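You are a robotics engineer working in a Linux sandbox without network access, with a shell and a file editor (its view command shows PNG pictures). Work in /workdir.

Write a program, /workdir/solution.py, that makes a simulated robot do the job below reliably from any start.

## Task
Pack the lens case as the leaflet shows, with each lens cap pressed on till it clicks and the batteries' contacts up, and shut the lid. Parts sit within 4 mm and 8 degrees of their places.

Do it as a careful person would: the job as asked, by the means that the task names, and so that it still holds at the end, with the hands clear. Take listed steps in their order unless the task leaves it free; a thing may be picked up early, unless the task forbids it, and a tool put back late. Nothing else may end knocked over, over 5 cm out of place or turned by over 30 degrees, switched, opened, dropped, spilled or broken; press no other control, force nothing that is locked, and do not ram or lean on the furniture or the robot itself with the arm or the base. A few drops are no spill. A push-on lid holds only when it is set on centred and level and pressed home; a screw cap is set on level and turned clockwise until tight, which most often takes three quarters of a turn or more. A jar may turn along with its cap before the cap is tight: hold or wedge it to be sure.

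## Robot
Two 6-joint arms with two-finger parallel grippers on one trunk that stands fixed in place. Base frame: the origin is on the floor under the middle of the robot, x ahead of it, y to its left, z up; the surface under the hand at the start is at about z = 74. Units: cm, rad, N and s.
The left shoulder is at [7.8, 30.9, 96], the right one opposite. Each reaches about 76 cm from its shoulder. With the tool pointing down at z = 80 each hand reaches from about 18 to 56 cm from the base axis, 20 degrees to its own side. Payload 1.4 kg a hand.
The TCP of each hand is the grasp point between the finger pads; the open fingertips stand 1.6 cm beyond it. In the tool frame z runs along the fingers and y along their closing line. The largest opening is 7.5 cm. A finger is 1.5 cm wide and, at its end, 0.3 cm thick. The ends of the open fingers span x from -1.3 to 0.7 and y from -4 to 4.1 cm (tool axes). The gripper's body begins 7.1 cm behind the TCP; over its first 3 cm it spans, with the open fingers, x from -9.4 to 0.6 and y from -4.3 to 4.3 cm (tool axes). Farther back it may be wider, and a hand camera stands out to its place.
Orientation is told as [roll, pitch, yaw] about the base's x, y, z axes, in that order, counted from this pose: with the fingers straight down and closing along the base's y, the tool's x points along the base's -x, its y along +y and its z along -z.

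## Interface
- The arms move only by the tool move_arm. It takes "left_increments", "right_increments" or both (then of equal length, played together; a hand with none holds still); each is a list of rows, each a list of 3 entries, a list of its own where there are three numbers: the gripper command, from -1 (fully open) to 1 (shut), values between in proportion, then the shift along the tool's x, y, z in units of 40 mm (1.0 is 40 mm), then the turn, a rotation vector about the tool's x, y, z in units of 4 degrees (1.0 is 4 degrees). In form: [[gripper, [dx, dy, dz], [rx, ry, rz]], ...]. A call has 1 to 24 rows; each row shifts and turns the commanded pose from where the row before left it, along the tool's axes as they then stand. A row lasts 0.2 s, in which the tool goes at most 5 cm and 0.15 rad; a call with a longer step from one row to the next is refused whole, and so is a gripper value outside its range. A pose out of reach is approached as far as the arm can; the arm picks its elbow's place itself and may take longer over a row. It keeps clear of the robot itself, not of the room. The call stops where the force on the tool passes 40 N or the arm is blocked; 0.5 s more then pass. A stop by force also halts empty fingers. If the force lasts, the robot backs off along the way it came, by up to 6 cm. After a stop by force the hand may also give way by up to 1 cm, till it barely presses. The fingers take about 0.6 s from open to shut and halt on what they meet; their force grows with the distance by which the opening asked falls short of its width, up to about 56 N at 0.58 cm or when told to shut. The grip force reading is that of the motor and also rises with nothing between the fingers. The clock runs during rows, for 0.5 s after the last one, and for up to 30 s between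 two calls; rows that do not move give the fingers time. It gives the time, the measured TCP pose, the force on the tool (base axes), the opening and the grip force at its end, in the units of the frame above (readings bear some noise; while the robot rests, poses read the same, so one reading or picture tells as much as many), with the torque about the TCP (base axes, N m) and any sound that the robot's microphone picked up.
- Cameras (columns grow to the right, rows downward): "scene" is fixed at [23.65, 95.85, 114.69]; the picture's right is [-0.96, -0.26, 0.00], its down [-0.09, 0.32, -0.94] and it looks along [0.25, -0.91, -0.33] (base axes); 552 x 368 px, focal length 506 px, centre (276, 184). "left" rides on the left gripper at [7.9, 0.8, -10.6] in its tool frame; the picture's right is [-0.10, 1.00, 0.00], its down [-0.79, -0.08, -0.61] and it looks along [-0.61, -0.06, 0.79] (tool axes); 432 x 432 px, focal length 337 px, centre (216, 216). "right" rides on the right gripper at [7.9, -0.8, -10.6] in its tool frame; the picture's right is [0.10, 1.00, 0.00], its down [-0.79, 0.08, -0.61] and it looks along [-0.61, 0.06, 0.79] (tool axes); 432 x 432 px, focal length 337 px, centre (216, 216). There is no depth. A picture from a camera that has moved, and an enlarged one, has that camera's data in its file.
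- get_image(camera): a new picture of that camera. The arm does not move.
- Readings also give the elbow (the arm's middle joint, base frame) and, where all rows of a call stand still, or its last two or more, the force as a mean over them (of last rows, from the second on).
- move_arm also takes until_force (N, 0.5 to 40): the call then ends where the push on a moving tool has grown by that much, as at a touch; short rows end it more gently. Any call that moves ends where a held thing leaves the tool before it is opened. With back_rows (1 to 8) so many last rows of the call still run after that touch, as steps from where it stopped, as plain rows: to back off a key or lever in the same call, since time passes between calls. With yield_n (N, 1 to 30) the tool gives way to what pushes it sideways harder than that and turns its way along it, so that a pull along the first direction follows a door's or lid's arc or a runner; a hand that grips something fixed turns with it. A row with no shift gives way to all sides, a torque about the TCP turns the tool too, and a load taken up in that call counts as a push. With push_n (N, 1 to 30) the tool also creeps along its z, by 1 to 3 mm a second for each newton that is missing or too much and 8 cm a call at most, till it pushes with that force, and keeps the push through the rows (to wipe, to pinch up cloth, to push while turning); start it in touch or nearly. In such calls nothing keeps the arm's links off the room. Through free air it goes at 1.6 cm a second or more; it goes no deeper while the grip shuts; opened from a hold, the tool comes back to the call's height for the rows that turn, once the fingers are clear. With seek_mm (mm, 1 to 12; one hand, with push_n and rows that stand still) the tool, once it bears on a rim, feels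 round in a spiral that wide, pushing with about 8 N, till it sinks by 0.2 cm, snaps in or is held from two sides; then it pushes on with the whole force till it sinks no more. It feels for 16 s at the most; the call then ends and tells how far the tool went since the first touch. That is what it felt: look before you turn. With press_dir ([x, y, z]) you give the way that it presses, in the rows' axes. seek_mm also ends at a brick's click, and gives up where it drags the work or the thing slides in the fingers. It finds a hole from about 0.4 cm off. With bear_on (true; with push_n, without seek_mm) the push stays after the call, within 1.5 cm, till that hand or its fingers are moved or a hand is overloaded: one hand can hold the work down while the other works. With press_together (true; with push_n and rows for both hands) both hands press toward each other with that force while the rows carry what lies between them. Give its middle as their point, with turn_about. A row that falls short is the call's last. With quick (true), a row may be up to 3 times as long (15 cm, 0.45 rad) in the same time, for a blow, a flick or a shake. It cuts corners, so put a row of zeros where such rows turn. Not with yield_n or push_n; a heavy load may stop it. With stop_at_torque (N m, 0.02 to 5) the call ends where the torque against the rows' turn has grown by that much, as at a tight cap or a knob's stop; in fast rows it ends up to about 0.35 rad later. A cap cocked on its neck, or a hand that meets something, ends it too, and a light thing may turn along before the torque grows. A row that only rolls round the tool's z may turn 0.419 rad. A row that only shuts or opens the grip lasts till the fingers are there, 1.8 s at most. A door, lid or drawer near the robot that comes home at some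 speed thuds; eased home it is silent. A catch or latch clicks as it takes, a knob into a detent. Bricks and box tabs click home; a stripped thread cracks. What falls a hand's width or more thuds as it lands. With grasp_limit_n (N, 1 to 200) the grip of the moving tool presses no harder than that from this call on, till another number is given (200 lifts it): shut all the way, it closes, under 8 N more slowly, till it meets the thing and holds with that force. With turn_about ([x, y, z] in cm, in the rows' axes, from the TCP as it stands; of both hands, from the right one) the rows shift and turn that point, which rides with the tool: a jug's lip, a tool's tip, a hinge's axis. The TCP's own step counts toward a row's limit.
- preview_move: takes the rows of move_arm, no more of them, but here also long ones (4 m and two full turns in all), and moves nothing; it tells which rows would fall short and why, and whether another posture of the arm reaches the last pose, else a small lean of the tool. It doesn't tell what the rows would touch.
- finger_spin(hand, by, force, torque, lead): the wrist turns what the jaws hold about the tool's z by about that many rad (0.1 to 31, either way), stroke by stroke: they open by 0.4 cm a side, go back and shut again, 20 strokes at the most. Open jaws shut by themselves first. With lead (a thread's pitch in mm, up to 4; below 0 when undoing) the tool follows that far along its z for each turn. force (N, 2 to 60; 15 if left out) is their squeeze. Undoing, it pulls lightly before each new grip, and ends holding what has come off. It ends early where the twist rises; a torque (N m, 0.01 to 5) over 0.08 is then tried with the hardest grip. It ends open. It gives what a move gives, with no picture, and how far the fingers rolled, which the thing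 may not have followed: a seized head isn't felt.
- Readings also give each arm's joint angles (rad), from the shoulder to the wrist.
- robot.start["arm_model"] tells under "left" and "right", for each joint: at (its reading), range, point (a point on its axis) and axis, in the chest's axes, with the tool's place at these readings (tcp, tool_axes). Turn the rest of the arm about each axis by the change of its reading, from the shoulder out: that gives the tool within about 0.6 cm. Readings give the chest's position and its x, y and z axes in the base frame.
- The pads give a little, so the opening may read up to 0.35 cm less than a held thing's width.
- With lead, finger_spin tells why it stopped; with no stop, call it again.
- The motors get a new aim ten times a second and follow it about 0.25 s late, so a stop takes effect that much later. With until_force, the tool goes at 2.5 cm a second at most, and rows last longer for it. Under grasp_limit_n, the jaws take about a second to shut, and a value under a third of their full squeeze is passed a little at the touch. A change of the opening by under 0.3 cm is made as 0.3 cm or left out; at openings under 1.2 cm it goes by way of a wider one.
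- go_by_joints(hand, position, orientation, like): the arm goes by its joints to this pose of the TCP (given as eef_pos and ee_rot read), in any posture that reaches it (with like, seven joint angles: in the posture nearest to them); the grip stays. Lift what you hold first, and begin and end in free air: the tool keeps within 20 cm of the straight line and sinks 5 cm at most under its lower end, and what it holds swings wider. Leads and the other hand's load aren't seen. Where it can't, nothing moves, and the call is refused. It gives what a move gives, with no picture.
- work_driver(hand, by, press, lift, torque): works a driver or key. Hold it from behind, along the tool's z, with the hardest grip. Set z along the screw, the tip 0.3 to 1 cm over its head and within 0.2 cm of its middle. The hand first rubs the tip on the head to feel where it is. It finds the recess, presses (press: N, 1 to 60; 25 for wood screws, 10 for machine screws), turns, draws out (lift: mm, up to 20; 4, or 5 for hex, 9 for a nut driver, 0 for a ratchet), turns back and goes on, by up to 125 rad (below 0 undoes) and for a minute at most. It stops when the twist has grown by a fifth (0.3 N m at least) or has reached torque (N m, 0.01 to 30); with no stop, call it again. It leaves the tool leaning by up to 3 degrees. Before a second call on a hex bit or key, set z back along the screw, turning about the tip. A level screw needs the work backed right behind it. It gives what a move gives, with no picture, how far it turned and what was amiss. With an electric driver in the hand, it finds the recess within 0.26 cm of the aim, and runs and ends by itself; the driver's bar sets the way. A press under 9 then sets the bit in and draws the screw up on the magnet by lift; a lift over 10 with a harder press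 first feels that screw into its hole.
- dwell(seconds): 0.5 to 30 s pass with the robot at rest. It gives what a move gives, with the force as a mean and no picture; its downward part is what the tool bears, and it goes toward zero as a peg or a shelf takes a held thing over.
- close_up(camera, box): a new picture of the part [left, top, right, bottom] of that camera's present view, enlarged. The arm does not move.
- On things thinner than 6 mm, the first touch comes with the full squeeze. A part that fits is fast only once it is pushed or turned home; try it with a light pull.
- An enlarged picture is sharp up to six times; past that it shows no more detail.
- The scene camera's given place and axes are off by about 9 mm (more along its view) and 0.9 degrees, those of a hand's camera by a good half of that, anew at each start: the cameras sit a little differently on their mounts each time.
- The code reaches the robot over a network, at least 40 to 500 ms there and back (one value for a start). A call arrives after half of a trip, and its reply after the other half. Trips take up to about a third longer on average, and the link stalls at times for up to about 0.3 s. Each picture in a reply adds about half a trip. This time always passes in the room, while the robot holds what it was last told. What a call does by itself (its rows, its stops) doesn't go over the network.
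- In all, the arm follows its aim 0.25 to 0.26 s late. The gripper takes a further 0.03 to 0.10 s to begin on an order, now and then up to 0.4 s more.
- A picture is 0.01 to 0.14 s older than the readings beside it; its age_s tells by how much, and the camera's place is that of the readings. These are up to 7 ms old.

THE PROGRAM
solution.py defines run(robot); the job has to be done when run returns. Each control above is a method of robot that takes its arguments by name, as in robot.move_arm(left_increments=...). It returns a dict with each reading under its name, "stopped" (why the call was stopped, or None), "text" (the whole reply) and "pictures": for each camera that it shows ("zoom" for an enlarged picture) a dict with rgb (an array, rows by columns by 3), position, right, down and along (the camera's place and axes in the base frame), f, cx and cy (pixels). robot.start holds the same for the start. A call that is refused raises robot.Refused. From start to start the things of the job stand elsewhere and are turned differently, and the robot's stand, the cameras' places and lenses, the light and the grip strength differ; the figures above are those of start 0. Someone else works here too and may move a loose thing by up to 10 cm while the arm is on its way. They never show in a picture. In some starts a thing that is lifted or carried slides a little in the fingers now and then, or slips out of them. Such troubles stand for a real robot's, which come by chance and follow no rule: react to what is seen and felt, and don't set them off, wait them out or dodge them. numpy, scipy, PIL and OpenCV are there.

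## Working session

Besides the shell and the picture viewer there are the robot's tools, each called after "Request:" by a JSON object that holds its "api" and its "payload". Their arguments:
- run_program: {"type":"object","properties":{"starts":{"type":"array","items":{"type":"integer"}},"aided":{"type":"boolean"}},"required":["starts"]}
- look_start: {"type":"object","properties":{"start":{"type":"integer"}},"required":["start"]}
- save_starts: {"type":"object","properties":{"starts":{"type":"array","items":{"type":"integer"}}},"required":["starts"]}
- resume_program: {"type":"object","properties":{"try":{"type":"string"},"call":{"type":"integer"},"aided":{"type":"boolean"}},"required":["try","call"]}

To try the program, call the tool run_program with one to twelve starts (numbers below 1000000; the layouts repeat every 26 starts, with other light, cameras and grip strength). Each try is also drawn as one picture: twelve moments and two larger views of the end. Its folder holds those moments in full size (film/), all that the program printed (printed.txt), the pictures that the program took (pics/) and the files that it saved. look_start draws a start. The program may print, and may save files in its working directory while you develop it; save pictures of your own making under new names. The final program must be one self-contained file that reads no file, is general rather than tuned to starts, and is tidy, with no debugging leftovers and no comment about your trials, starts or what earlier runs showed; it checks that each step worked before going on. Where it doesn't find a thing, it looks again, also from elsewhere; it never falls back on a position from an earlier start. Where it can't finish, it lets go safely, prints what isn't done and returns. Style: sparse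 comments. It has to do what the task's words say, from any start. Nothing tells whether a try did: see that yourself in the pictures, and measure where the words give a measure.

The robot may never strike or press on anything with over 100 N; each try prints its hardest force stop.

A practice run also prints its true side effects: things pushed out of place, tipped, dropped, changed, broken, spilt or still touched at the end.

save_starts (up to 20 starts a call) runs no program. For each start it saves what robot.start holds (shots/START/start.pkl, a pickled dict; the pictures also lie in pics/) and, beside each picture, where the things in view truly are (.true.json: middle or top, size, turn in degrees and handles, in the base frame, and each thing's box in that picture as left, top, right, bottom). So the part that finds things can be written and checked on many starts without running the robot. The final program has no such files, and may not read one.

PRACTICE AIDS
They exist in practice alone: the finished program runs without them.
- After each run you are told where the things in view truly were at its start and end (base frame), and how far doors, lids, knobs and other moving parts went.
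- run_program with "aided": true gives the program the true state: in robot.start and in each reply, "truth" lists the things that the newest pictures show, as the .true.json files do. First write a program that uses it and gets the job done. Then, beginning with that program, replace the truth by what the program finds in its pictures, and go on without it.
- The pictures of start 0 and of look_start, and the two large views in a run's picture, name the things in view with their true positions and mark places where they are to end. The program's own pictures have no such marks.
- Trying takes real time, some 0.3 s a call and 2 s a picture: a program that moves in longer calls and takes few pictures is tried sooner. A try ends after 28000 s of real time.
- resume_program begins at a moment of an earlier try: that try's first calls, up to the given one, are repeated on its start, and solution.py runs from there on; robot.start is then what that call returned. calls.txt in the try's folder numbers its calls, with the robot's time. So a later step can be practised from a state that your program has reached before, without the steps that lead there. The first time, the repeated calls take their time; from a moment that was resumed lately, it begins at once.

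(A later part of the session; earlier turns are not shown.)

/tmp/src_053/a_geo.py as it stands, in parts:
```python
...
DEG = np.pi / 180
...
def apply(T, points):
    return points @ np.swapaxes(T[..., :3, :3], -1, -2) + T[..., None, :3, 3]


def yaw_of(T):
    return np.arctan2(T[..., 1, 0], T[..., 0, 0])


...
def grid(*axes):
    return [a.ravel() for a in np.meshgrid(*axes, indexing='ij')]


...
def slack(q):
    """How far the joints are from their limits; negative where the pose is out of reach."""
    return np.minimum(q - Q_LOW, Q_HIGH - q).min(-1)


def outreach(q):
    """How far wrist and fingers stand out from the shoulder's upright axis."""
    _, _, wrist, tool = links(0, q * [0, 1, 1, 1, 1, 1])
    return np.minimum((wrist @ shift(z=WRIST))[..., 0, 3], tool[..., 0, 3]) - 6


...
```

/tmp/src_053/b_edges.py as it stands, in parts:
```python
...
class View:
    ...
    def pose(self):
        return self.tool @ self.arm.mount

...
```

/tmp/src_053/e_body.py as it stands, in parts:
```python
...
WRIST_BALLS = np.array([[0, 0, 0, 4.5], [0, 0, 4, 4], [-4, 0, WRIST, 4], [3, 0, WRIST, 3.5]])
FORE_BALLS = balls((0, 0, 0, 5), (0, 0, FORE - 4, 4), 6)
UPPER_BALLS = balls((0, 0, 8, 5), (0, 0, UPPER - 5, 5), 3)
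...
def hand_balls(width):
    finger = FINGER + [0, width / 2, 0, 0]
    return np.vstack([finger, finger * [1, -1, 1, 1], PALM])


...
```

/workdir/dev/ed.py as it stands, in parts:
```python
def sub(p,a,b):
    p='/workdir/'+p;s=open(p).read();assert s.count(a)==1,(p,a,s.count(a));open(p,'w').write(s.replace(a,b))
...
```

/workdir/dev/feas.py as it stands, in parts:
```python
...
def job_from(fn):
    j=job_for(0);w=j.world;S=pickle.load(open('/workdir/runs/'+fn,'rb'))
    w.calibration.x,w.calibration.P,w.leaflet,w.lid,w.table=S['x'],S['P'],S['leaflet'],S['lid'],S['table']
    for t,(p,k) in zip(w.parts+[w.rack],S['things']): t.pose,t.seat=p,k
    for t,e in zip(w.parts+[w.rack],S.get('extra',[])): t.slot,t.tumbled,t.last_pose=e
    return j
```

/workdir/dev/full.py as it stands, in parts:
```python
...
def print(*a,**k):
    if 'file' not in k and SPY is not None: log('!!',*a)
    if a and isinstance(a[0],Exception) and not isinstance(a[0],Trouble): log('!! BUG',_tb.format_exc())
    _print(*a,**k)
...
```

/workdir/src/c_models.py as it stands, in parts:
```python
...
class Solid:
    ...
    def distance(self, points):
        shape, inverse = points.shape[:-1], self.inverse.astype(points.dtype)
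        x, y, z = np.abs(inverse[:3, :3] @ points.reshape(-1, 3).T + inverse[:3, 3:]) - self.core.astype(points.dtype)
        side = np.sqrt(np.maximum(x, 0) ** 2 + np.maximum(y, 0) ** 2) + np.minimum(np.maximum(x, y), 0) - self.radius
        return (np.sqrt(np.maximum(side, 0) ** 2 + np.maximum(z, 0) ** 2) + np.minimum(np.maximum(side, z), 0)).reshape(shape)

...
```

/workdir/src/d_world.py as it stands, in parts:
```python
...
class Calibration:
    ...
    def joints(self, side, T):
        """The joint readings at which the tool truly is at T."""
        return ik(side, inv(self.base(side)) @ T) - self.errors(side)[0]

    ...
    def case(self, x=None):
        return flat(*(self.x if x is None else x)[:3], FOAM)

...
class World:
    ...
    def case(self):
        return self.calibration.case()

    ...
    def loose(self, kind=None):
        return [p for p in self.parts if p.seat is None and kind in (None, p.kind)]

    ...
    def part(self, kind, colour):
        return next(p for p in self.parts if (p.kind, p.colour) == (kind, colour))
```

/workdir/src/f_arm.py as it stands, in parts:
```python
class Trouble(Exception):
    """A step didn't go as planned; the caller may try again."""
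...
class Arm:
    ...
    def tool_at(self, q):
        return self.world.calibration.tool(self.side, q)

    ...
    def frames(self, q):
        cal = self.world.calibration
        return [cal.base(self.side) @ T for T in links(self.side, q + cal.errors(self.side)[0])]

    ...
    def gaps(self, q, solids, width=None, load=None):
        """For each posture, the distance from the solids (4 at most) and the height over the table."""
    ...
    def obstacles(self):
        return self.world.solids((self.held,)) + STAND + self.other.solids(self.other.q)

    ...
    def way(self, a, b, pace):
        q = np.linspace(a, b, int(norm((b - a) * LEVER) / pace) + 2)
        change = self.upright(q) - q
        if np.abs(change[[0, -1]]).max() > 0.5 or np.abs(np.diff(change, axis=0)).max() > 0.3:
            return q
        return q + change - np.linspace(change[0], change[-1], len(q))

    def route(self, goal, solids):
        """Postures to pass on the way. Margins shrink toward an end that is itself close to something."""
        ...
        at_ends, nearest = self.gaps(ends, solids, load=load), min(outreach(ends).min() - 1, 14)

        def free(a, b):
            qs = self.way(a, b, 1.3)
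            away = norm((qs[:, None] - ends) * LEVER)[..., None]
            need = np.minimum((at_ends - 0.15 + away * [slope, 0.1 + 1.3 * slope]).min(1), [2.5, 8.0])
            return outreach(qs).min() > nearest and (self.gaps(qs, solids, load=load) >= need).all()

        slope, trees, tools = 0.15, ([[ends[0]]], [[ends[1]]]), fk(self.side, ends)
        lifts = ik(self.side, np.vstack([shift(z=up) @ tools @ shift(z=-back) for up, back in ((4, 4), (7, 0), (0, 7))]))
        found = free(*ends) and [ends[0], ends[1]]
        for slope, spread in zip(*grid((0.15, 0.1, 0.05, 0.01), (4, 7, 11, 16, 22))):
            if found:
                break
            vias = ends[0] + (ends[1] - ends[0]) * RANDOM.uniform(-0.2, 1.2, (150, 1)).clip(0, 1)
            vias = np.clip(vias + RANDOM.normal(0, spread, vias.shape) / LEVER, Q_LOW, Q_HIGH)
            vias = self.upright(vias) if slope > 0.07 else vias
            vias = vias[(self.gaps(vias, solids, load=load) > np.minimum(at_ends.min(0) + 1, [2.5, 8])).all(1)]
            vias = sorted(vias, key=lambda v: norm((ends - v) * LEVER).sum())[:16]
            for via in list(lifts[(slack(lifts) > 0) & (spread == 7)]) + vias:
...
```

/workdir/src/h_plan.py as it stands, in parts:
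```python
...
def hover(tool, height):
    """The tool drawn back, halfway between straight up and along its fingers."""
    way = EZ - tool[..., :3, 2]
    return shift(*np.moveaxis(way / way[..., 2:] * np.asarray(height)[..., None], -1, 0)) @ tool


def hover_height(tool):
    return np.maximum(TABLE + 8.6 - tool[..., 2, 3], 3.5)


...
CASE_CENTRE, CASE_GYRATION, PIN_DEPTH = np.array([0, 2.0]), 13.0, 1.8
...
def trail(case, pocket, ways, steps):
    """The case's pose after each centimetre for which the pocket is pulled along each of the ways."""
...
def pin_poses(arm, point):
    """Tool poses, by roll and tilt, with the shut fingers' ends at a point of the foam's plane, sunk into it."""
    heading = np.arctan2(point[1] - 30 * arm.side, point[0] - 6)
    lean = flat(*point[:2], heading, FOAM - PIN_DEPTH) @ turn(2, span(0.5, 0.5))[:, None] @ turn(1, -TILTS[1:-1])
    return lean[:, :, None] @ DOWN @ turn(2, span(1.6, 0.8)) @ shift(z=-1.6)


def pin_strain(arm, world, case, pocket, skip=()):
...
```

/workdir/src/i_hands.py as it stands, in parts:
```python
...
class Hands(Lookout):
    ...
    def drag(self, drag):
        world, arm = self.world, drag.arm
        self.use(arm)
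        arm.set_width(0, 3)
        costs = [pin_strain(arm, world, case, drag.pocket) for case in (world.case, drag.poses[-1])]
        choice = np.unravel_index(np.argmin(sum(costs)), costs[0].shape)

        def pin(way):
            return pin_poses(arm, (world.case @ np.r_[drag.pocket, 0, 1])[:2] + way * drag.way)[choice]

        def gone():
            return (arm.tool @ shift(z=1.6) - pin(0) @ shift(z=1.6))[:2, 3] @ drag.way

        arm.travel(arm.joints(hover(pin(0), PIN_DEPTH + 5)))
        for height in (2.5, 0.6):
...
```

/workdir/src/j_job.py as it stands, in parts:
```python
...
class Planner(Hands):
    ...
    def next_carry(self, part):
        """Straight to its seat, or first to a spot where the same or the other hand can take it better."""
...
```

View /workdir/runs/057_start101/film.png

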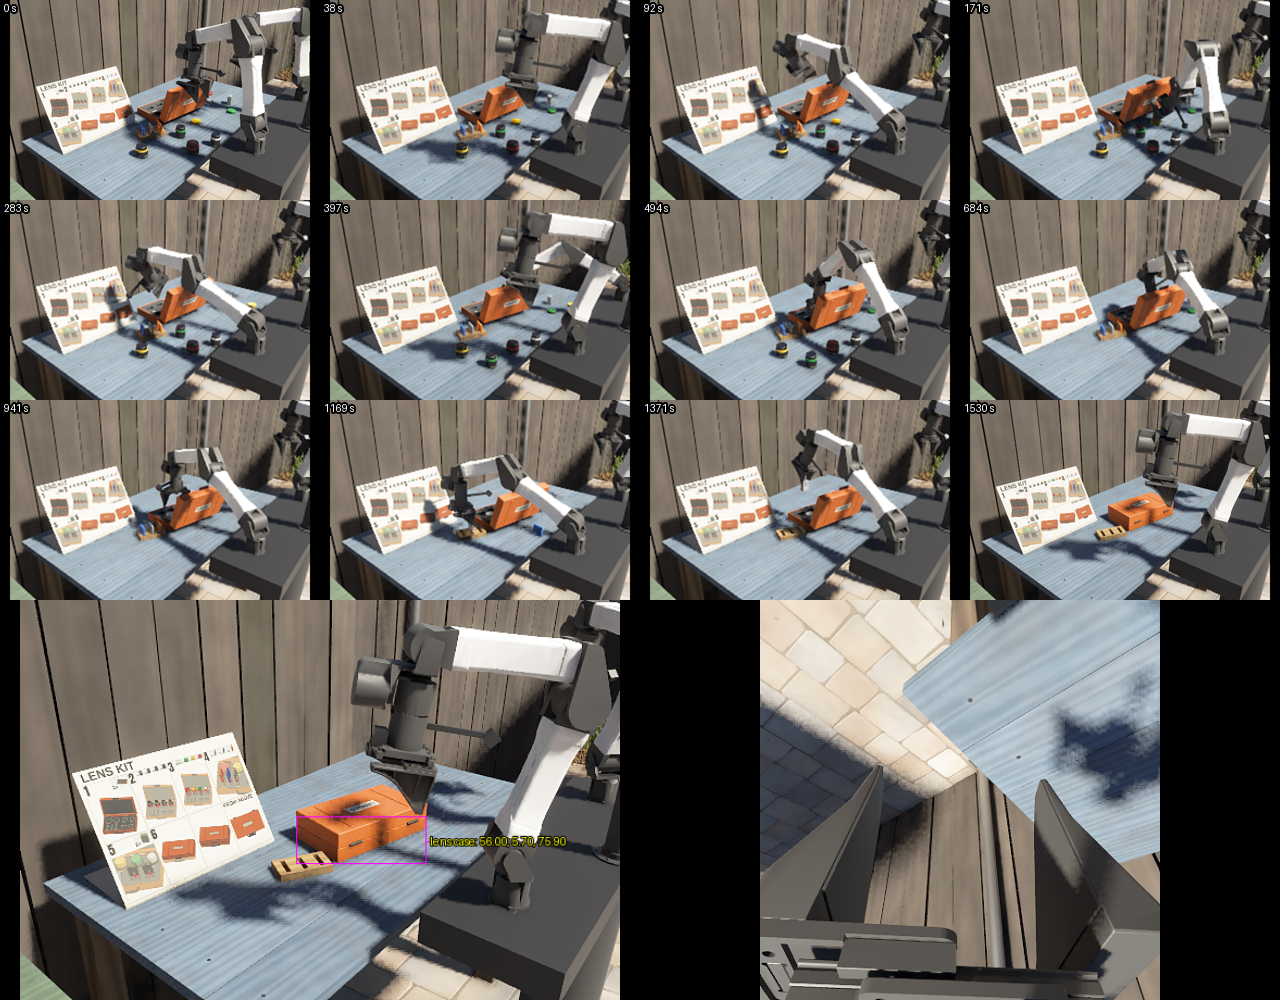

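```bash
cd /workdir; grep -A1 -E '^(89|9[0-9]|10[0-1]) ' runs/057_start101/trace.txt | grep -v '^--' | cut -c1-200; ls runs/057_start101 | head -60; cat dev/feas.py
```

```text
89 194.1 left 2 at [ 30.2  -31.28  75.6 ] off [-0.02 -0.18  0.24] F [0.2 0.2 1.1] w 6.79 {}
      q [-1.21  1.21  1.03 -0.06 -0.   -0.07] lead [-0.    0.01  0.   -0.01 -0.   -0.  ] 
90 197.3 left 13 at [ 28.81 -27.94  81.75] off [-0.13  0.17 -0.87] F [ 0.7 -3.  -1.8] w 6.79 {}
      q [-1.21  0.94  1.3  -0.05  0.   -0.07] lead [-0.    0.01  0.    0.    0.   -0.  ] 
92 222.2 left 3 at [ 28.73 -27.76  81.63] off [-0.08  0.17 -0.13] F [-0.7 -1.4 -1. ] w 0.0 {}
      q [-1.21  0.93  1.31 -0.04 -0.   -0.07] lead [-0. -0. -0.  0.  0. -0.] 
93 228.9 left 24 at [51.79 -3.82 95.48] off [-0.08  0.04 -0.31] F [ 9.5 -4.2  1.1] w 0.0 {}
      q [-0.5   1.05  0.44  1.14  0.32 -0.79] lead [-0. -0. -0.  0.  0. -0.] 
94 234.4 left 24 at [55.37  9.8  88.76] off [ 1.95 -4.31  4.75] F [-1.5 -5.9 12.6] w 0.0 {}
      q [-0.3   1.17  0.4   1.35  0.09 -1.08] lead [-0. -0. -0.  0.  0. -0.] 
96 237.2 left 14 at [55.57 11.81 84.37] off [ 3.01 -6.38  2.29] F [10.3 -2.3 -0.3] w 0.0 {}
      q [-0.27  1.24  0.43  1.32  0.06 -1.08] lead [-0. -0.  0. -0.  0.  0.] stops so far: 1, the hardest at 40 N | stopped in row 7 (left hand): the force on the tool passed its limit at 40 N (the re
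98 239.0 left 2 at [55.67 11.66 84.83] off [ 0.1  -0.14  0.48] F [-6.2  0.7 -0.5] w 0.0 {}
      q [-0.27  1.22  0.43  1.32  0.06 -1.08] lead [ 0.  0. -0.  0.  0.  0.] stops so far: 1, the hardest at 40 N
99 240.3 left 3 at [55.9  11.59 84.96] off [ 0.24 -0.08 -0.  ] F [-12.5   2.8   0.4] w 0.0 {}
      q [-0.27  1.23  0.42  1.32  0.07 -1.08] lead [ 0.  0. -0.  0.  0.  0.] stops so far: 1, the hardest at 40 N
100 241.4 left 2 at [55.76 11.54 84.84] off [-0.13 -0.07 -0.26] F [-14.8   2.8  -2.5] w 0.0 {}
      q [-0.27  1.23  0.42  1.32  0.07 -1.08] lead [-0.   -0.01  0.01  0.   -0.   -0.  ] stops so far: 1, the hardest at 40 N
101 247.4 left 24 at [55.59 14.93 87.62] off [-0.42  0.09 -0.48] F [11.6 -2.5  0.1] w 0.0 {}
      q [-0.18  1.17  0.46  1.28  0.33 -0.25] lead [ 0.   -0.   -0.01  0.01 -0.   -0.  ] stops so far: 1, the hardest at 40 N
calls.txt
dbg
film
film.png
log.txt
pics
printed.txt
solution.py
state104.pkl
state124.pkl
state150.pkl
state175.pkl
state207.pkl
state233.pkl
state258.pkl
state286.pkl
state311.pkl
state337.pkl
state362.pkl
state387.pkl
state405.pkl
state438.pkl
state462.pkl
state482.pkl
state508.pkl
state527.pkl
state530.pkl
state531.pkl
state553.pkl
state556.pkl
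state581.pkl
state606.pkl
state625.pkl
state654.pkl
state674.pkl
state70.pkl
state703.pkl
state91.pkl
trace.txt
truth.jsonl
views
from lib import *
class FakeRobot:
    Refused=KeyboardInterrupt
    start={'stopped':None,'text':'','pictures':{h:{'position':np.zeros(3)} for h in ('left','right')}}
    for h,y in(('left',42),('right',-42)): start.update({h+'_ee_rot':[0,0,0],h+'_eef_pos':[25,y,102],h+'_gripper_width':7.5,h+'_ft_force':[0,0,0]})
def job_for(s):
    j=Packer(FakeRobot());w=j.world;th=truth_db()[s];w.calibration.put_case(true_case(th),.1);w.case_known=True
    for t in w.parts+[w.rack]:
        c=[x for x in th if x['name']==tname(t)]
        if t.kind=='battery' and t is w.parts[-1]: c=[x for x in c if norm(np.subtract(x['centre'][:2],c[0]['centre'][:2]))>3]
        if c: t.pose=flat(*c[0]['centre'][:2],c[0]['yaw']*DEG,TABLE+RACK_FLOOR*(t.kind=='filter'))
    for t in w.loose('filter'): t.slot=inv(w.rack.pose)@t.pose
    l=[x for x in th if x['name']=='leaflet']
    if l: w.leaflet=flat(*l[0]['centre'][:2],l[0]['yaw']*DEG)@shift(y=-9.4)
    C=np.vstack([x.corners() for x in w.solids(('lid','leaflet'))])[:,:2];w.table=np.array([C.min(0),C.max(0)]);w.table[0,0]=25 if s in(6,8,9,15,17,18,19,21,23,25) else 30 if s in(3,10,20) else 20
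    for a in j.arms: a.q=a.park.copy()
    return j
if __name__=='__main__':
  for s in map(int,sys.argv[1:]):
    j=job_for(s);w=j.world;t0=time.process_time();take,place=j.troubles(w.case,[])
    miss=[p.name for p in w.parts if p.pose is None]
    print(s,'unknown',miss,'| take',[p.name for p in w.parts if p.pose is not None and not take(p)],'| place',[p.name for p in w.parts[:-1] if not place(p)],'| lid',[round(float(plan_lid(a,w,w.case,w.parts)[0]),1) for a in j.arms],'t%.1f'%(time.process_time()-t0),flush=True)
def job_from(fn):
    j=job_for(0);w=j.world;S=pickle.load(open('/workdir/runs/'+fn,'rb'))
    w.calibration.x,w.calibration.P,w.leaflet,w.lid,w.table=S['x'],S['P'],S['leaflet'],S['lid'],S['table']
    for t,(p,k) in zip(w.parts+[w.rack],S['things']): t.pose,t.seat=p,k
    for t,e in zip(w.parts+[w.rack],S.get('extra',[])): t.slot,t.tumbled,t.last_pose=e
    return j
```

```bash
cd /workdir; cat src/a_geo.py; cat dev/dbg.py | head -90
```

```text
"""Packs the lens case: lenses, caps, filters, batteries, then shuts the lid. Units: cm, rad, N."""
import copy
import heapq
import itertools
from collections import namedtuple
from contextlib import suppress

import cv2
import numpy as np
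from scipy.spatial.transform import Rotation

cv2.setNumThreads(1)
DEG = np.pi / 180
TABLE = 74.0
EX, EY, EZ = np.eye(3)
RANDOM = np.random.default_rng(0)


# Rigid transforms, as 4 x 4 matrices with any leading axes.

def shift(x=0.0, y=0.0, z=0.0):
    x, y, z = np.broadcast_arrays(x, y, z)
    T = np.zeros(x.shape + (4, 4)) + np.eye(4)
    T[..., 0, 3], T[..., 1, 3], T[..., 2, 3] = x, y, z
    return T


def turn(axis, angle):
    T = np.zeros(np.shape(angle) + (4, 4)) + np.eye(4)
    i, j = (axis + 1) % 3, (axis + 2) % 3
    T[..., i, i] = T[..., j, j] = np.cos(angle)
    T[..., j, i] = np.sin(angle)
    T[..., i, j] = -T[..., j, i]
    return T


def flat(x, y, yaw=0.0, z=TABLE):
    return shift(x, y, z) @ turn(2, yaw)


def from_twist(v):
    T = shift(*v.T[:3])
    T[..., :3, :3] = Rotation.from_rotvec(v[..., 3:]).as_matrix()
    return T


def to_twist(T):
    return np.r_[T[:3, 3], Rotation.from_matrix(T[:3, :3]).as_rotvec()]


def inv(T):
    U = np.zeros_like(T)
    U[..., :3, :3] = np.swapaxes(T[..., :3, :3], -1, -2)
    U[..., :3, 3] = -(U[..., :3, :3] @ T[..., :3, 3:])[..., 0]
    U[..., 3, 3] = 1
    return U


def apply(T, points):
    return points @ np.swapaxes(T[..., :3, :3], -1, -2) + T[..., None, :3, 3]


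def yaw_of(T):
    return np.arctan2(T[..., 1, 0], T[..., 0, 0])


def lean_of(T):
    return np.arccos(np.clip(T[..., 2, 2], -1, 1))


def is_square(T):
    """Whether one of the pose's axes is upright."""
    return np.abs(T[..., 2, :3]).max(-1) > 0.9995


def level(T, z):
    return flat(T[..., 0, 3], T[..., 1, 3], yaw_of(T), z)


def wrap(angle, period=2 * np.pi):
    return (angle + period / 2) % period - period / 2


def norm(v):
    return np.sqrt(np.square(v).sum(-1))


def unit(v):
    v = np.asarray(v, float)
    return v / np.maximum(norm(v), 1e-9)[..., None]


def grid(*axes):
    return [a.ravel() for a in np.meshgrid(*axes, indexing='ij')]


def span(half, step):
    n = int(round(half / step))
    return np.arange(-n, n + 1) * step


# Arm kinematics. side is +1 for the left arm and -1 for the right one.
# Joints: heading, shoulder, elbow, wrist pitch, wrist side, roll.

UPPER, FORE, WRIST, HAND, OFFSET, BEND = 26.4, 25.23, 7.41, 16.64, 4.4, 0.24
Q_LOW = np.array([-1.9, -1.1, BEND + 0.22, -1.5, -1.48, -2.0])
Q_HIGH = np.array([1.9, 1.7, 2.7, 1.5, 1.48, 2.0])
Q_SPARE = np.array([0.3, 0.3, 0.17, 0.028, 0.045, 0.05])
STIFFNESS = np.array([80, 80, 80, 10, 10, 10]) * 100.0
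DOWN = np.diag([-1.0, 1.0, -1.0, 1.0])


def links(side, q):
    q = np.moveaxis(np.asarray(q, float), -1, 0)
    upper = shift(6, 30 * side, 96) @ turn(2, q[0]) @ shift(2) @ turn(1, q[1])
    fore = upper @ shift(z=UPPER) @ turn(1, q[2] - BEND)
    wrist = fore @ shift(z=FORE) @ turn(1, q[3] + BEND)
    tool = wrist @ shift(z=WRIST) @ turn(0, q[4]) @ turn(2, q[5]) @ shift(OFFSET, 0, HAND)
    return upper, fore, wrist, tool


def fk(side, q):
    return links(side, q)[3]


def ik(side, T):
    joint = T[..., :3, 3] - T[..., :3, :3] @ [OFFSET, 0, HAND] - [6, 30 * side, 96]
    heading = np.arctan2(joint[..., 1], joint[..., 0])
    M = turn(2, -heading) @ T
    pitch = np.arctan2(M[..., 0, 2], M[..., 2, 2]) % (2 * np.pi)
    r = norm(joint[..., :2]) - 2 - WRIST * np.sin(pitch)
    z = joint[..., 2] - WRIST * np.cos(pitch)
    elbow = np.arccos(np.clip((r * r + z * z - UPPER ** 2 - FORE ** 2) / (2 * UPPER * FORE), -1, 1))
    shoulder = np.arctan2(r, z) - np.arctan2(FORE * np.sin(elbow), UPPER + FORE * np.cos(elbow))
    return np.stack([heading, shoulder, elbow + BEND, pitch - shoulder - elbow - BEND,
                     -np.arcsin(np.clip(M[..., 1, 2], -1, 1)), np.arctan2(M[..., 1, 0], M[..., 1, 1])], -1)


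def slack(q):
    """How far the joints are from their limits; negative where the pose is out of reach."""
    return np.minimum(q - Q_LOW, Q_HIGH - q).min(-1)


def outreach(q):
    """How far wrist and fingers stand out from the shoulder's upright axis."""
    _, _, wrist, tool = links(0, q * [0, 1, 1, 1, 1, 1])
    return np.minimum((wrist @ shift(z=WRIST))[..., 0, 3], tool[..., 0, 3]) - 6


def loaded(side, q, force):
    """The joint angles to ask for so that the soft joints, held at q, push with this force."""
    levers = (fk(side, q[..., None, :] + 1e-4 * np.eye(6)) - fk(side, q)[..., None, :, :])[..., :3, 3] / 1e-4
    return q + levers @ force / STIFFNESS


def camera_mount(side):
    along = unit([-0.6097, -0.0593 * side, 0.7904])
    right = unit([-0.0975 * side, 0.9952, 0.0])
    right = unit(right - along * (right @ along))
    T = shift(7.96, 0.765 * side, -10.64)
    T[:3, :3] = np.c_[right, np.cross(along, right), along]
    return T
# ---- development appendix ----
import json as _json, time as _time, pickle as _pickle, traceback as _tb, os as _os
np.set_printoptions(precision=2,suppress=True,linewidth=200)
class Spy:
    def __init__(s,r): s.r=r;s.start=r.start;s.Refused=r.Refused;s.n=0;s.t=0;s.truth={};s.last=r.start;s.note(r.start)
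    def note(s,x):
        s.now=x.get('truth') or getattr(s,'now',[])
        new={}
        if x.get('truth'): print(_json.dumps([s.n,s.t,[{k:t[k] for k in('name','centre','yaw','tilt','foot_top_z','now') if k in t} for t in x['truth']]]),file=open('truth.jsonl','a'))
        for t in x.get('truth') or []: new.setdefault(t['name'],[]).append(t)
        for n,l in new.items():
            s.truth[n]=l+[o for o in s.truth.get(n,[]) if n=='camera battery' and len(l)<2 and norm(np.subtract(o['centre'],l[0]['centre']))>3][:1]
    def __getattr__(s,name):
        def f(**k):
            x=getattr(s.r,name)(**k);s.n+=1;s.t=x.get('t',s.t);s.note(x)
            if 't' in x: s.last=x
            if name!='get_image' and name!='close_up' and JOB is not None:
                for a in JOB.arms:
                    if a.name+'_increments' in k:
                        c=copy.copy(a);c.read(x);rows=k[a.name+'_increments']
                        print(s.n,round(s.t,1),a.name,len(rows),'at',c.tool[:3,3],'off',fk(a.side,c.q)[:3,3]-a.aim[:3,3],'F',c.force,'w',c.width,{q:v for q,v in k.items() if 'incr' not in q},file=open('trace.txt','a'))
                        odd=[l for l in x['text'].splitlines() if not l.startswith(('t:','left_','right_','chest','left joints allow','right joints allow'))]
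                        print('      q',c.q,'lead',a.lead,' | '.join(odd)[:600],file=open('trace.txt','a'))
            for l in x['text'].splitlines():
                if any(w in l.lower() for w in('sound','heard','click','thud','left the','slip')): log('TEXT',l[:200])
            if x.get('stopped'): log('STOP',x['stopped'][:130])
            if x.get('pictures'): s.pic=list(x['pictures'].values())[0]
            return x
        return f
SPY=None;JOB=None
def log(*a): print(f'[{SPY.n} {SPY.t:.0f}s]',*a,file=open('log.txt','a'))
def tname(t): return {'lens':f'{t.colour}-ringed lens','cap':f'{t.colour} lens cap','battery':'camera battery','rack':'filter rack','filter':f'{t.colour} filter'}[t.kind]
def true_case():
    c=SPY.truth['lens case'][0];return flat(*c['centre'][:2],c['yaw']*DEG,FOAM)@shift(y=1.3)
def true_poses(t): return [flat(*x['centre'][:2],x['yaw']*DEG,x['foot_top_z'][0]) for x in SPY.truth.get(tname(t),[])]
def true_err(t):
    if t.pose is None: return 'none'
    if not true_poses(t) or 'lens case' not in SPY.truth: return '?'
    G=JOB.world.case@inv(true_case());return round(float(min(norm((G@P)[:2,3]-t.pose[:2,3]) for P in true_poses(t))),2)
_vi=View.__init__
def _v(s,p,a): _vi(s,p,a);s.rgb=np.asarray(p['rgb']);s.n=SPY.n
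View.__init__=_v
def snap(v,items,tag):
    im=np.ascontiguousarray((255*(v.rgb/255.)**.7).astype(np.uint8));im[np.isnan(v.log[...,0])&(np.indices(im.shape[:2]).sum(0)%12==0)]=0
    for m,T,idx in items:
        for pts,col in((m.place[m.facing(inv(T)[:3,3])],(255,0,255)),(m.place[idx] if len(idx) else m.place[:0],(0,255,255))):
            uv=v.pixels(apply(T,pts))
            for p in uv[np.isfinite(uv[:,0])]:
                if abs(p).max()<3000: cv2.circle(im,(int((p[0]-.5)*16),int((p[1]-.5)*16)),14,col,-1,16,4)
    cv2.putText(im,f'{v.n} {tag}',(4,424),0,0.5,(255,255,0),1,16);_os.makedirs('dbg',exist_ok=True);cv2.imwrite(f'dbg/{v.n:04d}_{tag.split()[0]}.jpg',im[...,::-1])
_fi=Fit.__init__
def _f(s,view,model,*a,**k): _fi(s,view,model,*a,**k);s.model=model;view.last=s
Fit.__init__=_f
def traced(cls,name,after):
    old=getattr(cls,name)
    def new(s,*a,**k):
        r=old(s,*a,**k);after(s,r,*a,**k);return r
    setattr(cls,name,new)
def _refit(s,r,view,thing,pose,within):
    f=getattr(view,'last',None);tag=f'refit {thing.name} '+(f'm{r.merit:.2f} s{r.support:.2f} moved {r.world[:3,3]-pose[:3,3]}' if r else 'NONE')
    snap(view,[(f.model,f.pose,f.index)] if f else [],tag);log(' ',tag);dump(view,'refit',part=thing.name,pose=pose,within=within)
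traced(World,'refit',_refit)
def save_state(j,fn=None):
    w=j.world;_pickle.dump(dict(x=w.calibration.x,P=w.calibration.P,leaflet=w.leaflet,lid=w.lid,table=w.table,things=[(t.pose,t.seat) for t in w.parts+[w.rack]],extra=[(t.slot,t.tumbled,t.last_pose) for t in w.parts+[w.rack]],truth=SPY.truth,n=SPY.n,
        lens={a.name:a.lens for a in j.arms},grip=[a.grip for a in j.arms],more={k:getattr(j,k,None) for k in('hopeful','peeked')}),open(fn or f'state{SPY.n}.pkl','wb'))
def load_state(cls,robot,fn):
    global SPY,JOB
    S=_pickle.load(open(fn,'rb'));SPY=Spy(robot);SPY.start=dict(robot.start,pictures={h:robot.get_image(camera=h)['pictures'][h] for h in('left','right')});SPY.n=S['n'];SPY.truth=S['truth'];JOB=j=cls(SPY);w=j.world
    w.calibration.x,w.calibration.P,w.leaflet,w.lid,w.case_known=S['x'],S['P'],S['leaflet'],S['lid'],True
    w.table=S.get('table',np.array([[25.,-40],[70,40]]))
    for t,(p,k) in zip(w.parts+[w.rack],S['things']):
        t.pose=p;t.seat=None if k is None or k is False else min(t.seats(),key=lambda a:norm((w.case@a-p)[:2,3])) if k is True else k
    for t,e in zip(w.parts+[w.rack],S.get('extra',[])): t.slot,t.tumbled,t.last_pose=e
    for a,g in zip(j.arms,S['grip']): a.grip=g
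    j.__dict__.update(S.get('more',{}))
    return j
def dump(v,tag,**k):
    _os.makedirs('views',exist_ok=True);w=JOB.world
    _pickle.dump(dict(png=cv2.imencode('.jpg',v.rgb,[cv2.IMWRITE_JPEG_QUALITY,97,cv2.IMWRITE_JPEG_SAMPLING_FACTOR,0x111111])[1],f=v.f,centre=v.centre,q=v.q,width=v.width,side=v.arm.side,x=w.calibration.x.copy(),truth=SPY.now,known=SPY.truth,things=[(t.pose,t.seat) for t in w.parts+[w.rack]],extra=[(t.slot,t.tumbled,t.last_pose) for t in w.parts+[w.rack]],leaflet=w.leaflet,lid=w.lid,**k),open(f'views/{v.n:04d}_{tag}.pkl','wb'))
_ch=Hands.check_hold
def _check(s,arm,view=None):
    old=arm.hold;view=view or s.view(arm,arm.held.solid(arm.tool@arm.hold).corners(0.6));r=_ch(s,arm,view);f=view.last;new=arm.hold
    snap(view,[(f.model,f.pose,f.index)],f'hold s{f.support:.2f} n{f.count}');dump(view,'hold',part=arm.held.name,first=arm.first_hold,old=old,new=new)
    d=to_twist(shift(z=-1.1)@new@inv(arm.first_hold)@shift(z=1.1))
    log(f'  hold s{f.support:.2f} n{f.count} w{arm.width} shift',d[:3],'turn',d[3:]/DEG);return r
Hands.check_hold=_check
_sc=World.see_case
def _see(s,view):
    r=_sc(s,view)
    if s.table is not None: dump(view,'case',case=r)
```

```bash
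cd /workdir; grep -n "^9[3-6]\b\|call 9[3-6]\b" runs/057_start101/calls.txt | cut -c1-200; cd dev; cat > t.py <<'E'
from feas import *
j=job_from('057_start101/state91.pkl');w=j.world;a=j.arms[1];a.width=0
print(w.case[:3,3],yaw_of(w.case)/DEG,w.lid/DEG, None if w.leaflet is None else w.leaflet[:3,3])
a.q=np.array([-1.21,0.93,1.31,-0.04,0,-0.07])
for q in ([-0.5,1.05,0.44,1.14,0.32,-0.79],[-0.3,1.17,0.4,1.35,0.09,-1.08],[-0.27,1.24,0.43,1.32,0.06,-1.08]):
    q=np.array(q);hand=hand_balls(0)
    print('q',q,'tool',a.tool_at(q)[:3,3])
    for nm,T,sh in zip('UFWH',a.frames(q),(UPPER_BALLS,FORE_BALLS,WRIST_BALLS,hand)):
        P=apply(T,sh[:,:3])
        for s in a.obstacles():
            d=s.distance(P)-sh[:,3]
            if d.min()<2.5: print('  ',nm,getattr(s.owner,'name',s.owner),round(d.min(),2),sh[d.argmin()],P[d.argmin()].round(1))
pocket=np.array([11.18,4.2])
c=pin_strain(a,w,w.case,pocket);print(c.min());ch=np.unravel_index(c.argmin(),c.shape)
T=pin_poses(a,(w.case@np.r_[pocket,0,1])[:2])[ch];g=a.joints(hover(T,PIN_DEPTH+5));print(g,a.tool_at(g)[:3,3],a.gaps(g,a.obstacles()))
for k in range(4):
    r=a.route(g,a.obstacles());print(np.array(r).round(2))
    qs=np.vstack([a.way(x,y,1.0) for x,y in zip(r,r[1:])]);G=a.gaps(qs,a.obstacles())[:,0];print(G[::4].round(1))
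E
python t.py; grep -n "def case_solids" -A14 ../src/c_models.py
```

```text
93:93 228.9 s move_arm
94:94 234.4 s move_arm
95:95 235.2 s go_by_joints
96:96 237.2 s move_arm
[63.889  5.076 77.8  ] 82.49586370914712 108.0 [69.6 46.6 74. ]
q [-0.5   1.05  0.44  1.14  0.32 -0.79] tool [51.702 -3.693 95.396]
q [-0.3   1.17  0.4   1.35  0.09 -1.08] tool [55.252  9.663 88.52 ]
   H lid 0.8 [-1.   2.9 -8.4  2.1] [52.9 13.5 96.2]
q [-0.27  1.24  0.43  1.32  0.06 -1.08] tool [55.501 11.778 84.123]
   H lid -1.04 [  8.5   0.  -11.5   2.3] [48.4  6.7 95.5]
   H lid -1.64 [  8.5   0.  -11.5   2.3] [48.4  6.7 95.5]
2.087420608724082
[-0.266  1.073  0.745  1.025  0.136  1.215] [60.15  17.647 84.338] [1.343 8.628]
[[-1.21  0.93  1.31 -0.04  0.   -0.07]
 [-1.21  0.83  1.2   0.17  0.   -0.07]
 [-0.85  0.82  0.86  0.32  0.17  0.74]
 [-0.48  0.96  0.84  0.6   0.25  1.05]
 [-0.27  1.07  0.75  1.03  0.14  1.22]]
[3.7 3.7 3.6 4.  4.  4.  3.  4.  4.  4.  3.5 4.  3.3 3.1 2.9 2.3]
[[-1.21  0.93  1.31 -0.04  0.   -0.07]
 [-1.04  0.77  1.06  0.13  0.06  0.25]
 [-0.5   0.82  0.81  0.71  0.17  0.68]
 [-0.27  1.07  0.75  1.03  0.14  1.22]]
[3.7 4.  4.  4.  4.  3.6 2.9 2.9 3.  2.7 3.7 4.  3.8 2.9 2.7 1.6]
[[-1.21  0.93  1.31 -0.04  0.   -0.07]
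 [-1.09  0.83  0.97  0.46  0.21  0.14]
 [-0.61  0.81  0.74  0.79 -0.07  0.92]
 [-0.27  1.07  0.75  1.03  0.14  1.22]]
[3.7 4.  4.  4.  4.  4.  4.  4.  4.  4.  4.  4.  4.  3.6 2.6 2.3]
[[-1.21  0.93  1.31 -0.04  0.   -0.07]
 [-0.85  0.78  0.83  0.65 -0.06  0.4 ]
 [-0.47  0.79  0.88  0.44 -0.02  0.7 ]
 [-0.27  1.07  0.75  1.03  0.14  1.22]]
[3.7 4.  4.  4.  4.  4.  4.  4.  4.  4.  4.  4.  4.  4.  4.  4.  2.6]
197:def case_solids(case, angle=LID_OPEN):
198-    lid = lid_frame(case, angle)
199-    return [Solid(case, (-15.5, 15.5), (-8.7, 8.9), (-3.8, 0), owner='case'),
200-            Solid(case, (-4.8, 4.8), (-11.4, -8.7), (-2.8, -0.6), owner='case'),
201-            Solid(lid, (-15.5, 15.5), (-LID_LENGTH, 0), (0, LID_DEPTH), owner='lid'),
202-            Solid(lid, (-2, 2), (-LID_LENGTH - 0.6, -LID_LENGTH), (-1.2, 1.5), owner='lid')]
203-
204-
205-class Thing:
206-    """A loose thing. Its pose is None while it hasn't been found. Once packed it has a seat in the case's frame;
207-    in the rack, a slot in the rack's. A part that may not be standing upright on either counts as tumbled."""
208-
209-    def __init__(self, kind, colour, size, model, rough, gap, period=0.0):
210-        self.kind, self.colour, self.size = kind, colour, np.array(size, float)
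211-        self.model, self.rough, self.gap, self.period = model, rough, gap, period
```

```bash
cd /workdir/dev; cat > t.py <<'E'
from feas import *
j=job_from('057_start101/state91.pkl');w=j.world;a=j.arms[1];a.width=0
pocket=np.array([11.18,4.2])
end=trail(w.case,pocket,np.array([[-1.,0]]),11)[0,-1]
c0,c1=pin_strain(a,w,w.case,pocket),pin_strain(a,w,end,pocket);print(c0.min(),c1.min(),(c0+c1).min(),pin_strain(a,w,end,pocket,w.loose()).min())
j=job_from('057_start101/state530.pkl');w=j.world;a=j.arms[0];p=w.part('filter','blue');a.width=6.7
c=j.next_carry(p);print(c.cost,c.arm.name);tool=p.pose@c.grip;g=a.joints(hover(tool,hover_height(tool)));print(g,a.tool_at(g)[:3,3],a.gaps(g,a.obstacles()),outreach(g),outreach(a.park))
hand=hand_balls(a.width)
for nm,T,sh in zip('UFWH',a.frames(g),(UPPER_BALLS,FORE_BALLS,WRIST_BALLS,hand)):
    P=apply(T,sh[:,:3])
    for s in a.obstacles():
        d=s.distance(P)-sh[:,3]
        if d.min()<4: print('  ',nm,getattr(s.owner,'name',s.owner),round(d.min(),2),sh[d.argmin()],P[d.argmin()].round(1))
for k in range(4):
    t0=time.process_time()
    try: r=a.route(g,a.obstacles());print(np.array(r).round(2))
    except Trouble as t: print(t)
    print(time.process_time()-t0)
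E
python t.py; grep -A1 -E '^(50[5-8]|52[6-9]|53[0-2]) ' ../runs/057_start101/trace.txt | grep -v '^--' | cut -c1-160
```

```text
2.087420608724082 0.7466915862844364 inf 0.7466915862844364
4.4452875708168005 right
[ 0.967  0.461  1.994  0.008 -0.251 -0.328] [29.196  8.739 82.843] [0.936 7.243] 38.56210494575314 18.552904562109834
   H blue filter 2.62 [0.45 3.5  1.45 0.2 ] [25.9 10.  81.4]
   H lid 0.94 [-8.3  -4.35 -6.5   1.2 ] [33.9 10.1 93.2]
   H lid 3.74 [-8.3  -4.35 -6.5   1.2 ] [33.9 10.1 93.2]
[[-0.75 -0.3   1.75  1.48  0.    0.  ]
 [ 0.84  0.29  1.63  0.71 -1.42 -0.72]
 [ 0.97  0.46  1.99  0.01 -0.25 -0.33]]
0.4330021849999999
no way for the right arm
1.9259906770000002
[[-0.75 -0.3   1.75  1.48  0.    0.  ]
 [ 0.56  0.07  1.5   0.79 -0.44  0.05]
 [ 0.97  0.18  1.53  0.74 -0.97  0.08]
 [ 0.97  0.46  1.99  0.01 -0.25 -0.33]]
0.912864683
no way for the right arm
2.0923771369999997
505 1083.8 right 2 at [55.42 -5.96 80.13] off [ 0.   -0.01  0.23] F [2.4 1.5 2.2] w 0.71 {}
      q [0.49 1.09 0.87 0.83 0.28 0.65] lead [-0.01 -0.    0.01 -0.02 -0.01 -0.01] stops so far: 3, the hardest at 40 N
506 1084.8 right 2 at [55.45 -5.94 79.95] off [0.03 0.01 0.05] F [0.5 0.  0.2] w 1.7 {}
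      q [0.49 1.1  0.87 0.82 0.28 0.65] lead [-0.01 -0.    0.01 -0.02 -0.01 -0.01] stops so far: 3, the hardest at 40 N
507 1086.7 right 6 at [55.29 -6.01 83.02] off [-0.16 -0.06 -0.93] F [ 0.   0.5 -1.7] w 1.7 {}
      q [0.49 1.08 0.78 0.94 0.29 0.65] lead [-0.    0.    0.01 -0.01 -0.01 -0.01] stops so far: 3, the hardest at 40 N
526 1134.0 left 7 at [29.55 11.22 81.99] off [-0.1   0.04 -0.62] F [-0.2 -0.1 -1.3] w 6.74 {}
      q [-0.75  0.3   2.12  0.6   0.12  0.97] lead [ 0.    0.01  0.01 -0.01  0.    0.  ] stops so far: 3, the hardest at 40 N
528 1142.4 left 24 at [ 19.86  40.01 100.76] off [-0.02 -0.15  0.07] F [ 0.5 -0.6  0.3] w 6.74 {}
      q [ 0.34 -0.23  1.94  1.43 -0.15  0.51] lead [ 0.   -0.01 -0.    0.01  0.    0.  ] stops so far: 3, the hardest at 40 N
529 1144.8 left 9 at [ 18.77  41.92 105.66] off [-0.07 -0.14  0.15] F [0.6 0.2 0.1] w 6.74 {}
      q [ 0.75 -0.3   1.75  1.49 -0.    0.01] lead [ 0.   -0.01 -0.    0.01  0.    0.  ] stops so far: 3, the hardest at 40 N
530 1146.0 right 1 at [ 19.19 -42.13 105.85] off [-0.08  0.13 -0.01] F [ 0.7 -0.5  0.6] w 6.74 {'grasp_limit_n': 25}
      q [-0.76 -0.32  1.76  1.48 -0.01 -0.01] lead [ 0.    0.01 -0.01  0.01 -0.    0.  ] stops so far: 3, the hardest at 40 N
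531 1150.0 right 1 at [ 19.19 -42.13 105.84] off [-0.08  0.13 -0.02] F [1.2 0.2 0.1] w 6.74 {'grasp_limit_n': 25}
      q [-0.76 -0.32  1.76  1.48 -0.01 -0.01] lead [ 0.    0.01 -0.01  0.01 -0.    0.  ] stops so far: 3, the hardest at 40 N
532 1153.8 left 1 at [ 18.77  41.93 105.68] off [0.   0.01 0.02] F [-0.4 -0.9 -0.8] w 6.74 {'grasp_limit_n': 25}
      q [ 0.75 -0.3   1.75  1.49 -0.    0.01] lead [ 0.01 -0.01  0.    0.    0.01 -0.  ] stops so far: 3, the hardest at 40 N
```

```bash
cd /workdir/dev; cat > e.py <<'E'
from ed import *
sub('src/i_hands.py','''        costs = [pin_strain(arm, world, case, drag.pocket) for case in (world.case, drag.poses[-1])]
        choice = np.unravel_index(np.argmin(sum(costs)), costs[0].shape)
''','''        # The drag ends early where no one pose of the hand would serve all the way.
        costs = np.maximum.accumulate([pin_strain(arm, world, case, drag.pocket) for case in (world.case, *drag.poses[::2])])
        last = np.isfinite(costs).any((1, 2, 3)).sum() - 1
        if last < 2:
            raise Trouble('the fingers cannot get at the pocket')
        drag = drag._replace(length=2 * last - 1, poses=drag.poses[:2 * last - 1])
        choice = np.unravel_index(np.argmin(costs[0] + costs[last]), costs[0].shape)
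''')
sub('src/f_arm.py','''        slope, trees, tools = 0.15,''','''        if slack(goal) < -0.15 or at_ends[1, 0] < -0.5:
            raise Trouble(f'no room for the {self.name} arm')
        slope, trees, tools = 0.15,''')
sub('src/f_arm.py','''zip(*grid((0.15, 0.1, 0.05, 0.01), (4, 7, 11, 16, 22)))''','''zip(*grid((0.15, 0.1, 0.05, 0.01, 0.05, 0.01, 0.01, 0.01), (4, 7, 11, 16, 22)))''')
E
python e.py; cd ..; cat dev/lib.py | head -20; sed -n 56,70p runs/057_start86/log.txt | cut -c1-200; sed -n 130,160p runs/057_start86/log.txt | cut -c1-200;  sed -n 172,184p runs/057_start88/log.txt | cut -c1-200; grep -n "stops so far: [23]" runs/057_start101/trace.txt | awk -F: '{print $1}' | head -1; grep -B1 -m1 "stops so far: 2" runs/057_start101/trace.txt | cut -c1-400; grep -B1 -m1 "stops so far: 3" runs/057_start101/trace.txt | cut -c1-400
```

```text
import sys,glob,pickle,json,time
sys.path.insert(0,'/workdir/dev')
import numpy as np
from common import sheet,camR,load,loadpic
for _f in sorted(glob.glob('/workdir/src/[a-y]_*.py')): exec(compile(open(_f).read(),_f,'exec'))
np.set_printoptions(precision=3,suppress=True,linewidth=170)
SIDE={'left':1,'right':-1}
def rq(h,a):
    s=SIDE[h];return np.array([-s*a[0],a[1],a[3],a[4],-s*(a[5]-np.pi/2),-s*a[6]])
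class FakeArm:
    def __init__(s,h): s.side=SIDE[h];s.name=h;s.dq=np.zeros(6);s.mount=camera_mount(s.side);s.q=np.zeros(6);s.width=7.5
    def tool_at(s,q): return fk(s.side,q+s.dq)
    def view(s,l):
        s.q=rq(s.name,l['read'][s.name+'_joint angles']);s.width=l['read'][s.name+'_gripper_width'];v=View(l['pic'],s);v.rgb=l['pic']['rgb'];return v
def draw(v,items,k=1,g=0.7):
    im=(255*(v.rgb/255.)**g).astype(np.uint8);im=cv2.resize(im,None,fx=k,fy=k,interpolation=cv2.INTER_CUBIC)
    for m,T,col in items:
        uv=v.pixels(apply(T,m.place[m.facing(inv(T)[:3,3])]))
        for p in uv[np.isfinite(uv[:,0])]:
            if abs(p).max()<3000: cv2.circle(im,(int((p[0]*k-.5)*16),int((p[1]*k-.5)*16)),14,col,-1,16,4)
[260 658s] !! the white lens has slipped out
[260 658s] RECOVER
[263 663s]   search True [('white lens', 'none')] leaflet True
[265 668s]   sightings white lens [([33.8, 25.6, 76.9], 0), ([33.7, 25.6, 76.9], 0), ([33.4, 24.7, 77.6], 134)] TRUE [([34.4, 25.8, 76.9], 0)]
[270 694s]   totals [np.float64(0.68)]
[270 694s]   make_out True ([34.0, 25.8, 76.9], 0) tumbled False TRUE [([34.4, 25.8, 76.9], 0)]
[270 694s]   search True [] leaflet True
[270 694s] MOVE white lens right tilt 48 48 lean 0 0 cost 6.2 from [33.97 25.84] err 0.46 SEAT
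[275 714s]   refit white lens m0.79 s0.91 moved [0.38 0.16 0.07]
[281 725s]   hold s0.84 n58 w3.6 shift [-0.13  0.03  0.02] turn [ 0.34 -1.02 -0.38]
[282 730s] TEXT stopped in row 5 (right hand): the held thing left the tool; the commanded pose is now the measured one
[282 730s] STOP stopped in row 5 (right hand): the held thing left the tool; the commanded pose is now the measured one
[283 731s] !! the white lens has slipped out
[283 731s] RECOVER
[284 732s]   search True [('white lens', 'none')] leaflet True
[452 1146s] TEXT heard: snap
[452 1146s] STOP stopped in row 17 (right hand): the arm was blocked; the commanded pose is now the measured one
[453 1147s]   IN True h 0.21 [2.4 0.2 0.4] TRUE [0.12 0.   0.  ] yaw 0 tilt [1]
[456 1152s] MOVE orange filter left tilt 0 0 lean 0 0 cost 3.7 from [51.95 24.73] err 0.41 aside [32.59 -2.07]
[460 1165s]   refit rack m0.79 s0.99 moved [-0.14 -0.29  0.03]
[466 1176s]   hold s1.00 n66 w4.92 shift [-0.    0.02  0.12] turn [-0.35 -0.99 -0.11]
[470 1193s]   hold s0.96 n67 w4.9 shift [0.27 0.   0.29] turn [-0.02 -2.66  0.07]
[476 1204s]   refit orange filter m0.01 s0.38 moved [-0.78  0.07 -0.06]
[476 1204s] !! the orange filter is not where it was thought to be
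[476 1204s] RECOVER
[479 1210s]   search True [('orange filter', 'none')] leaflet True
[481 1213s]   sightings orange filter [([31.1, 0.2, 74.4], 90)] TRUE [([31.3, 0.3, 74.4], 90)]
[485 1223s]   totals [np.float64(0.98)]
[485 1223s]   make_out True ([30.8, 0.5, 74.4], 90) tumbled True TRUE [([31.3, 0.3, 74.4], 90)]
[485 1223s]   search True [('orange filter', 2.27)] leaflet True
[485 1223s] MOVE orange filter left tilt 50 40 lean 90 90 cost 6.0 from [32.83  1.95] err 2.27 aside [37.42 44.57]
[488 1238s]   refitT (0.77, 72, ([31.1, 0.0, 74.3], 90)) was ([30.8, 0.5, 74.4], 90) TRUE [([31.3, 0.3, 74.4], 90)]
[494 1250s]   hold s0.93 n40 w4.88 shift [ 0.13  0.   -0.03] turn [-0.28 -0.05  0.28]
[497 1259s]   hold s0.95 n40 w4.88 shift [ 0.16  0.01 -0.02] turn [-0.47  0.43  0.21]
[503 1271s]   refit orange filter m0.88 s1.00 moved [ 0.02 -0.08  0.14]
[503 1271s] MOVE blue filter left tilt 40 40 lean 0 0 cost 5.2 from [54.37 32.43] err 0.37 SEAT
[507 1281s]   refit rack m0.25 s0.45 moved [0.35 0.73 0.12]
[507 1281s] !! the rack is not where it was thought to be
[507 1281s] RECOVER
[516 1299s]   refit rack m0.85 s0.93 moved [-0.23  0.32 -0.01]
[516 1299s]   search True [('orange filter', 0.73)] leaflet True
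[516 1299s]   search True [('orange filter', 0.73)] leaflet True
[516 1299s] MOVE orange filter left tilt 32 32 lean 0 0 cost 4.4 from [34.98 43.74] err 0.73 SEAT
[519 1306s]   refit orange filter m0.74 s0.91 moved [ 0.24 -0.24  0.18]
[524 1315s]   hold s0.94 n65 w4.92 shift [-0.12  0.   -0.09] turn [-0.42  3.82  0.35]
[528 1328s]   hold s1.00 n71 w4.92 shift [ 0.03  0.01 -0.03] turn [-0.14  0.    0.49]
[661 1423s]   sight elbow 0.98 est [ 0.1  -0.01  4.05] TRUE [-0.    0.02  4.2 ] yaw -1 tilt [1, 1]
[664 1430s]   IN True h -0.20 [2.1 0.3 3.1] TRUE [-0.14  0.01  0.  ] yaw 0 tilt [0, 1]
[668 1434s]   seat True TRUE [-0.14  0.01  0.  ] yaw 0 tilt [0, 1]
[668 1434s] MOVE battery right tilt 56 56 lean 0 0 cost 6.9 from [ 69.51 -32.4 ] err 32.85 SEAT
[672 1442s]   refit battery m0.31 s0.51 moved [0.01 0.45 0.21]
[672 1442s] !! the battery is not where it was thought to be
[672 1442s] RECOVER
[680 1456s]   refit battery m0.96 s1.00 moved [-0.47  0.24 -0.02]
[680 1456s]   search True [] leaflet True
[680 1456s]   search True [] leaflet True
[680 1456s] MOVE battery right tilt 48 48 lean 0 0 cost 6.3 from [ 68.94 -32.43] err 0.29 SEAT
[683 1463s]   refit battery m0.54 s0.72 moved [0.33 0.01 0.31]
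[692 1475s]   hold s0.97 n57 w3.76 shift [ 0.07  0.02 -0.19] turn [ 0.42 -3.26 -0.59]
228
169 420.6 right 19 at [51.53  2.41 79.12] off [11.36  1.77  4.96] F [ 0.4 -0.2  0.1] w 0.0 {}
      q [ 0.58  0.92  1.33  0.29 -0.25 -0.5 ] lead [ 0. -0.  0. -0.  0.  0.] stops so far: 2, the hardest at 40 N | stopped in row 19 (right hand): the arm was blocked (hand on something outside); the commanded pose is now the measured one
200 492.9 left 18 at [49.78 11.09 79.02] off [11.21 -4.18  3.78] F [-0.4 -0.3  0.4] w 0.0 {}
      q [-0.31  0.76  1.58  0.52  0.05 -1.57] lead [ 0.  0.  0. -0. -0.  0.] stops so far: 3, the hardest at 40 N | stopped in row 18 (left hand): the arm was blocked (hand on something outside); the commanded pose is now the measured one
```

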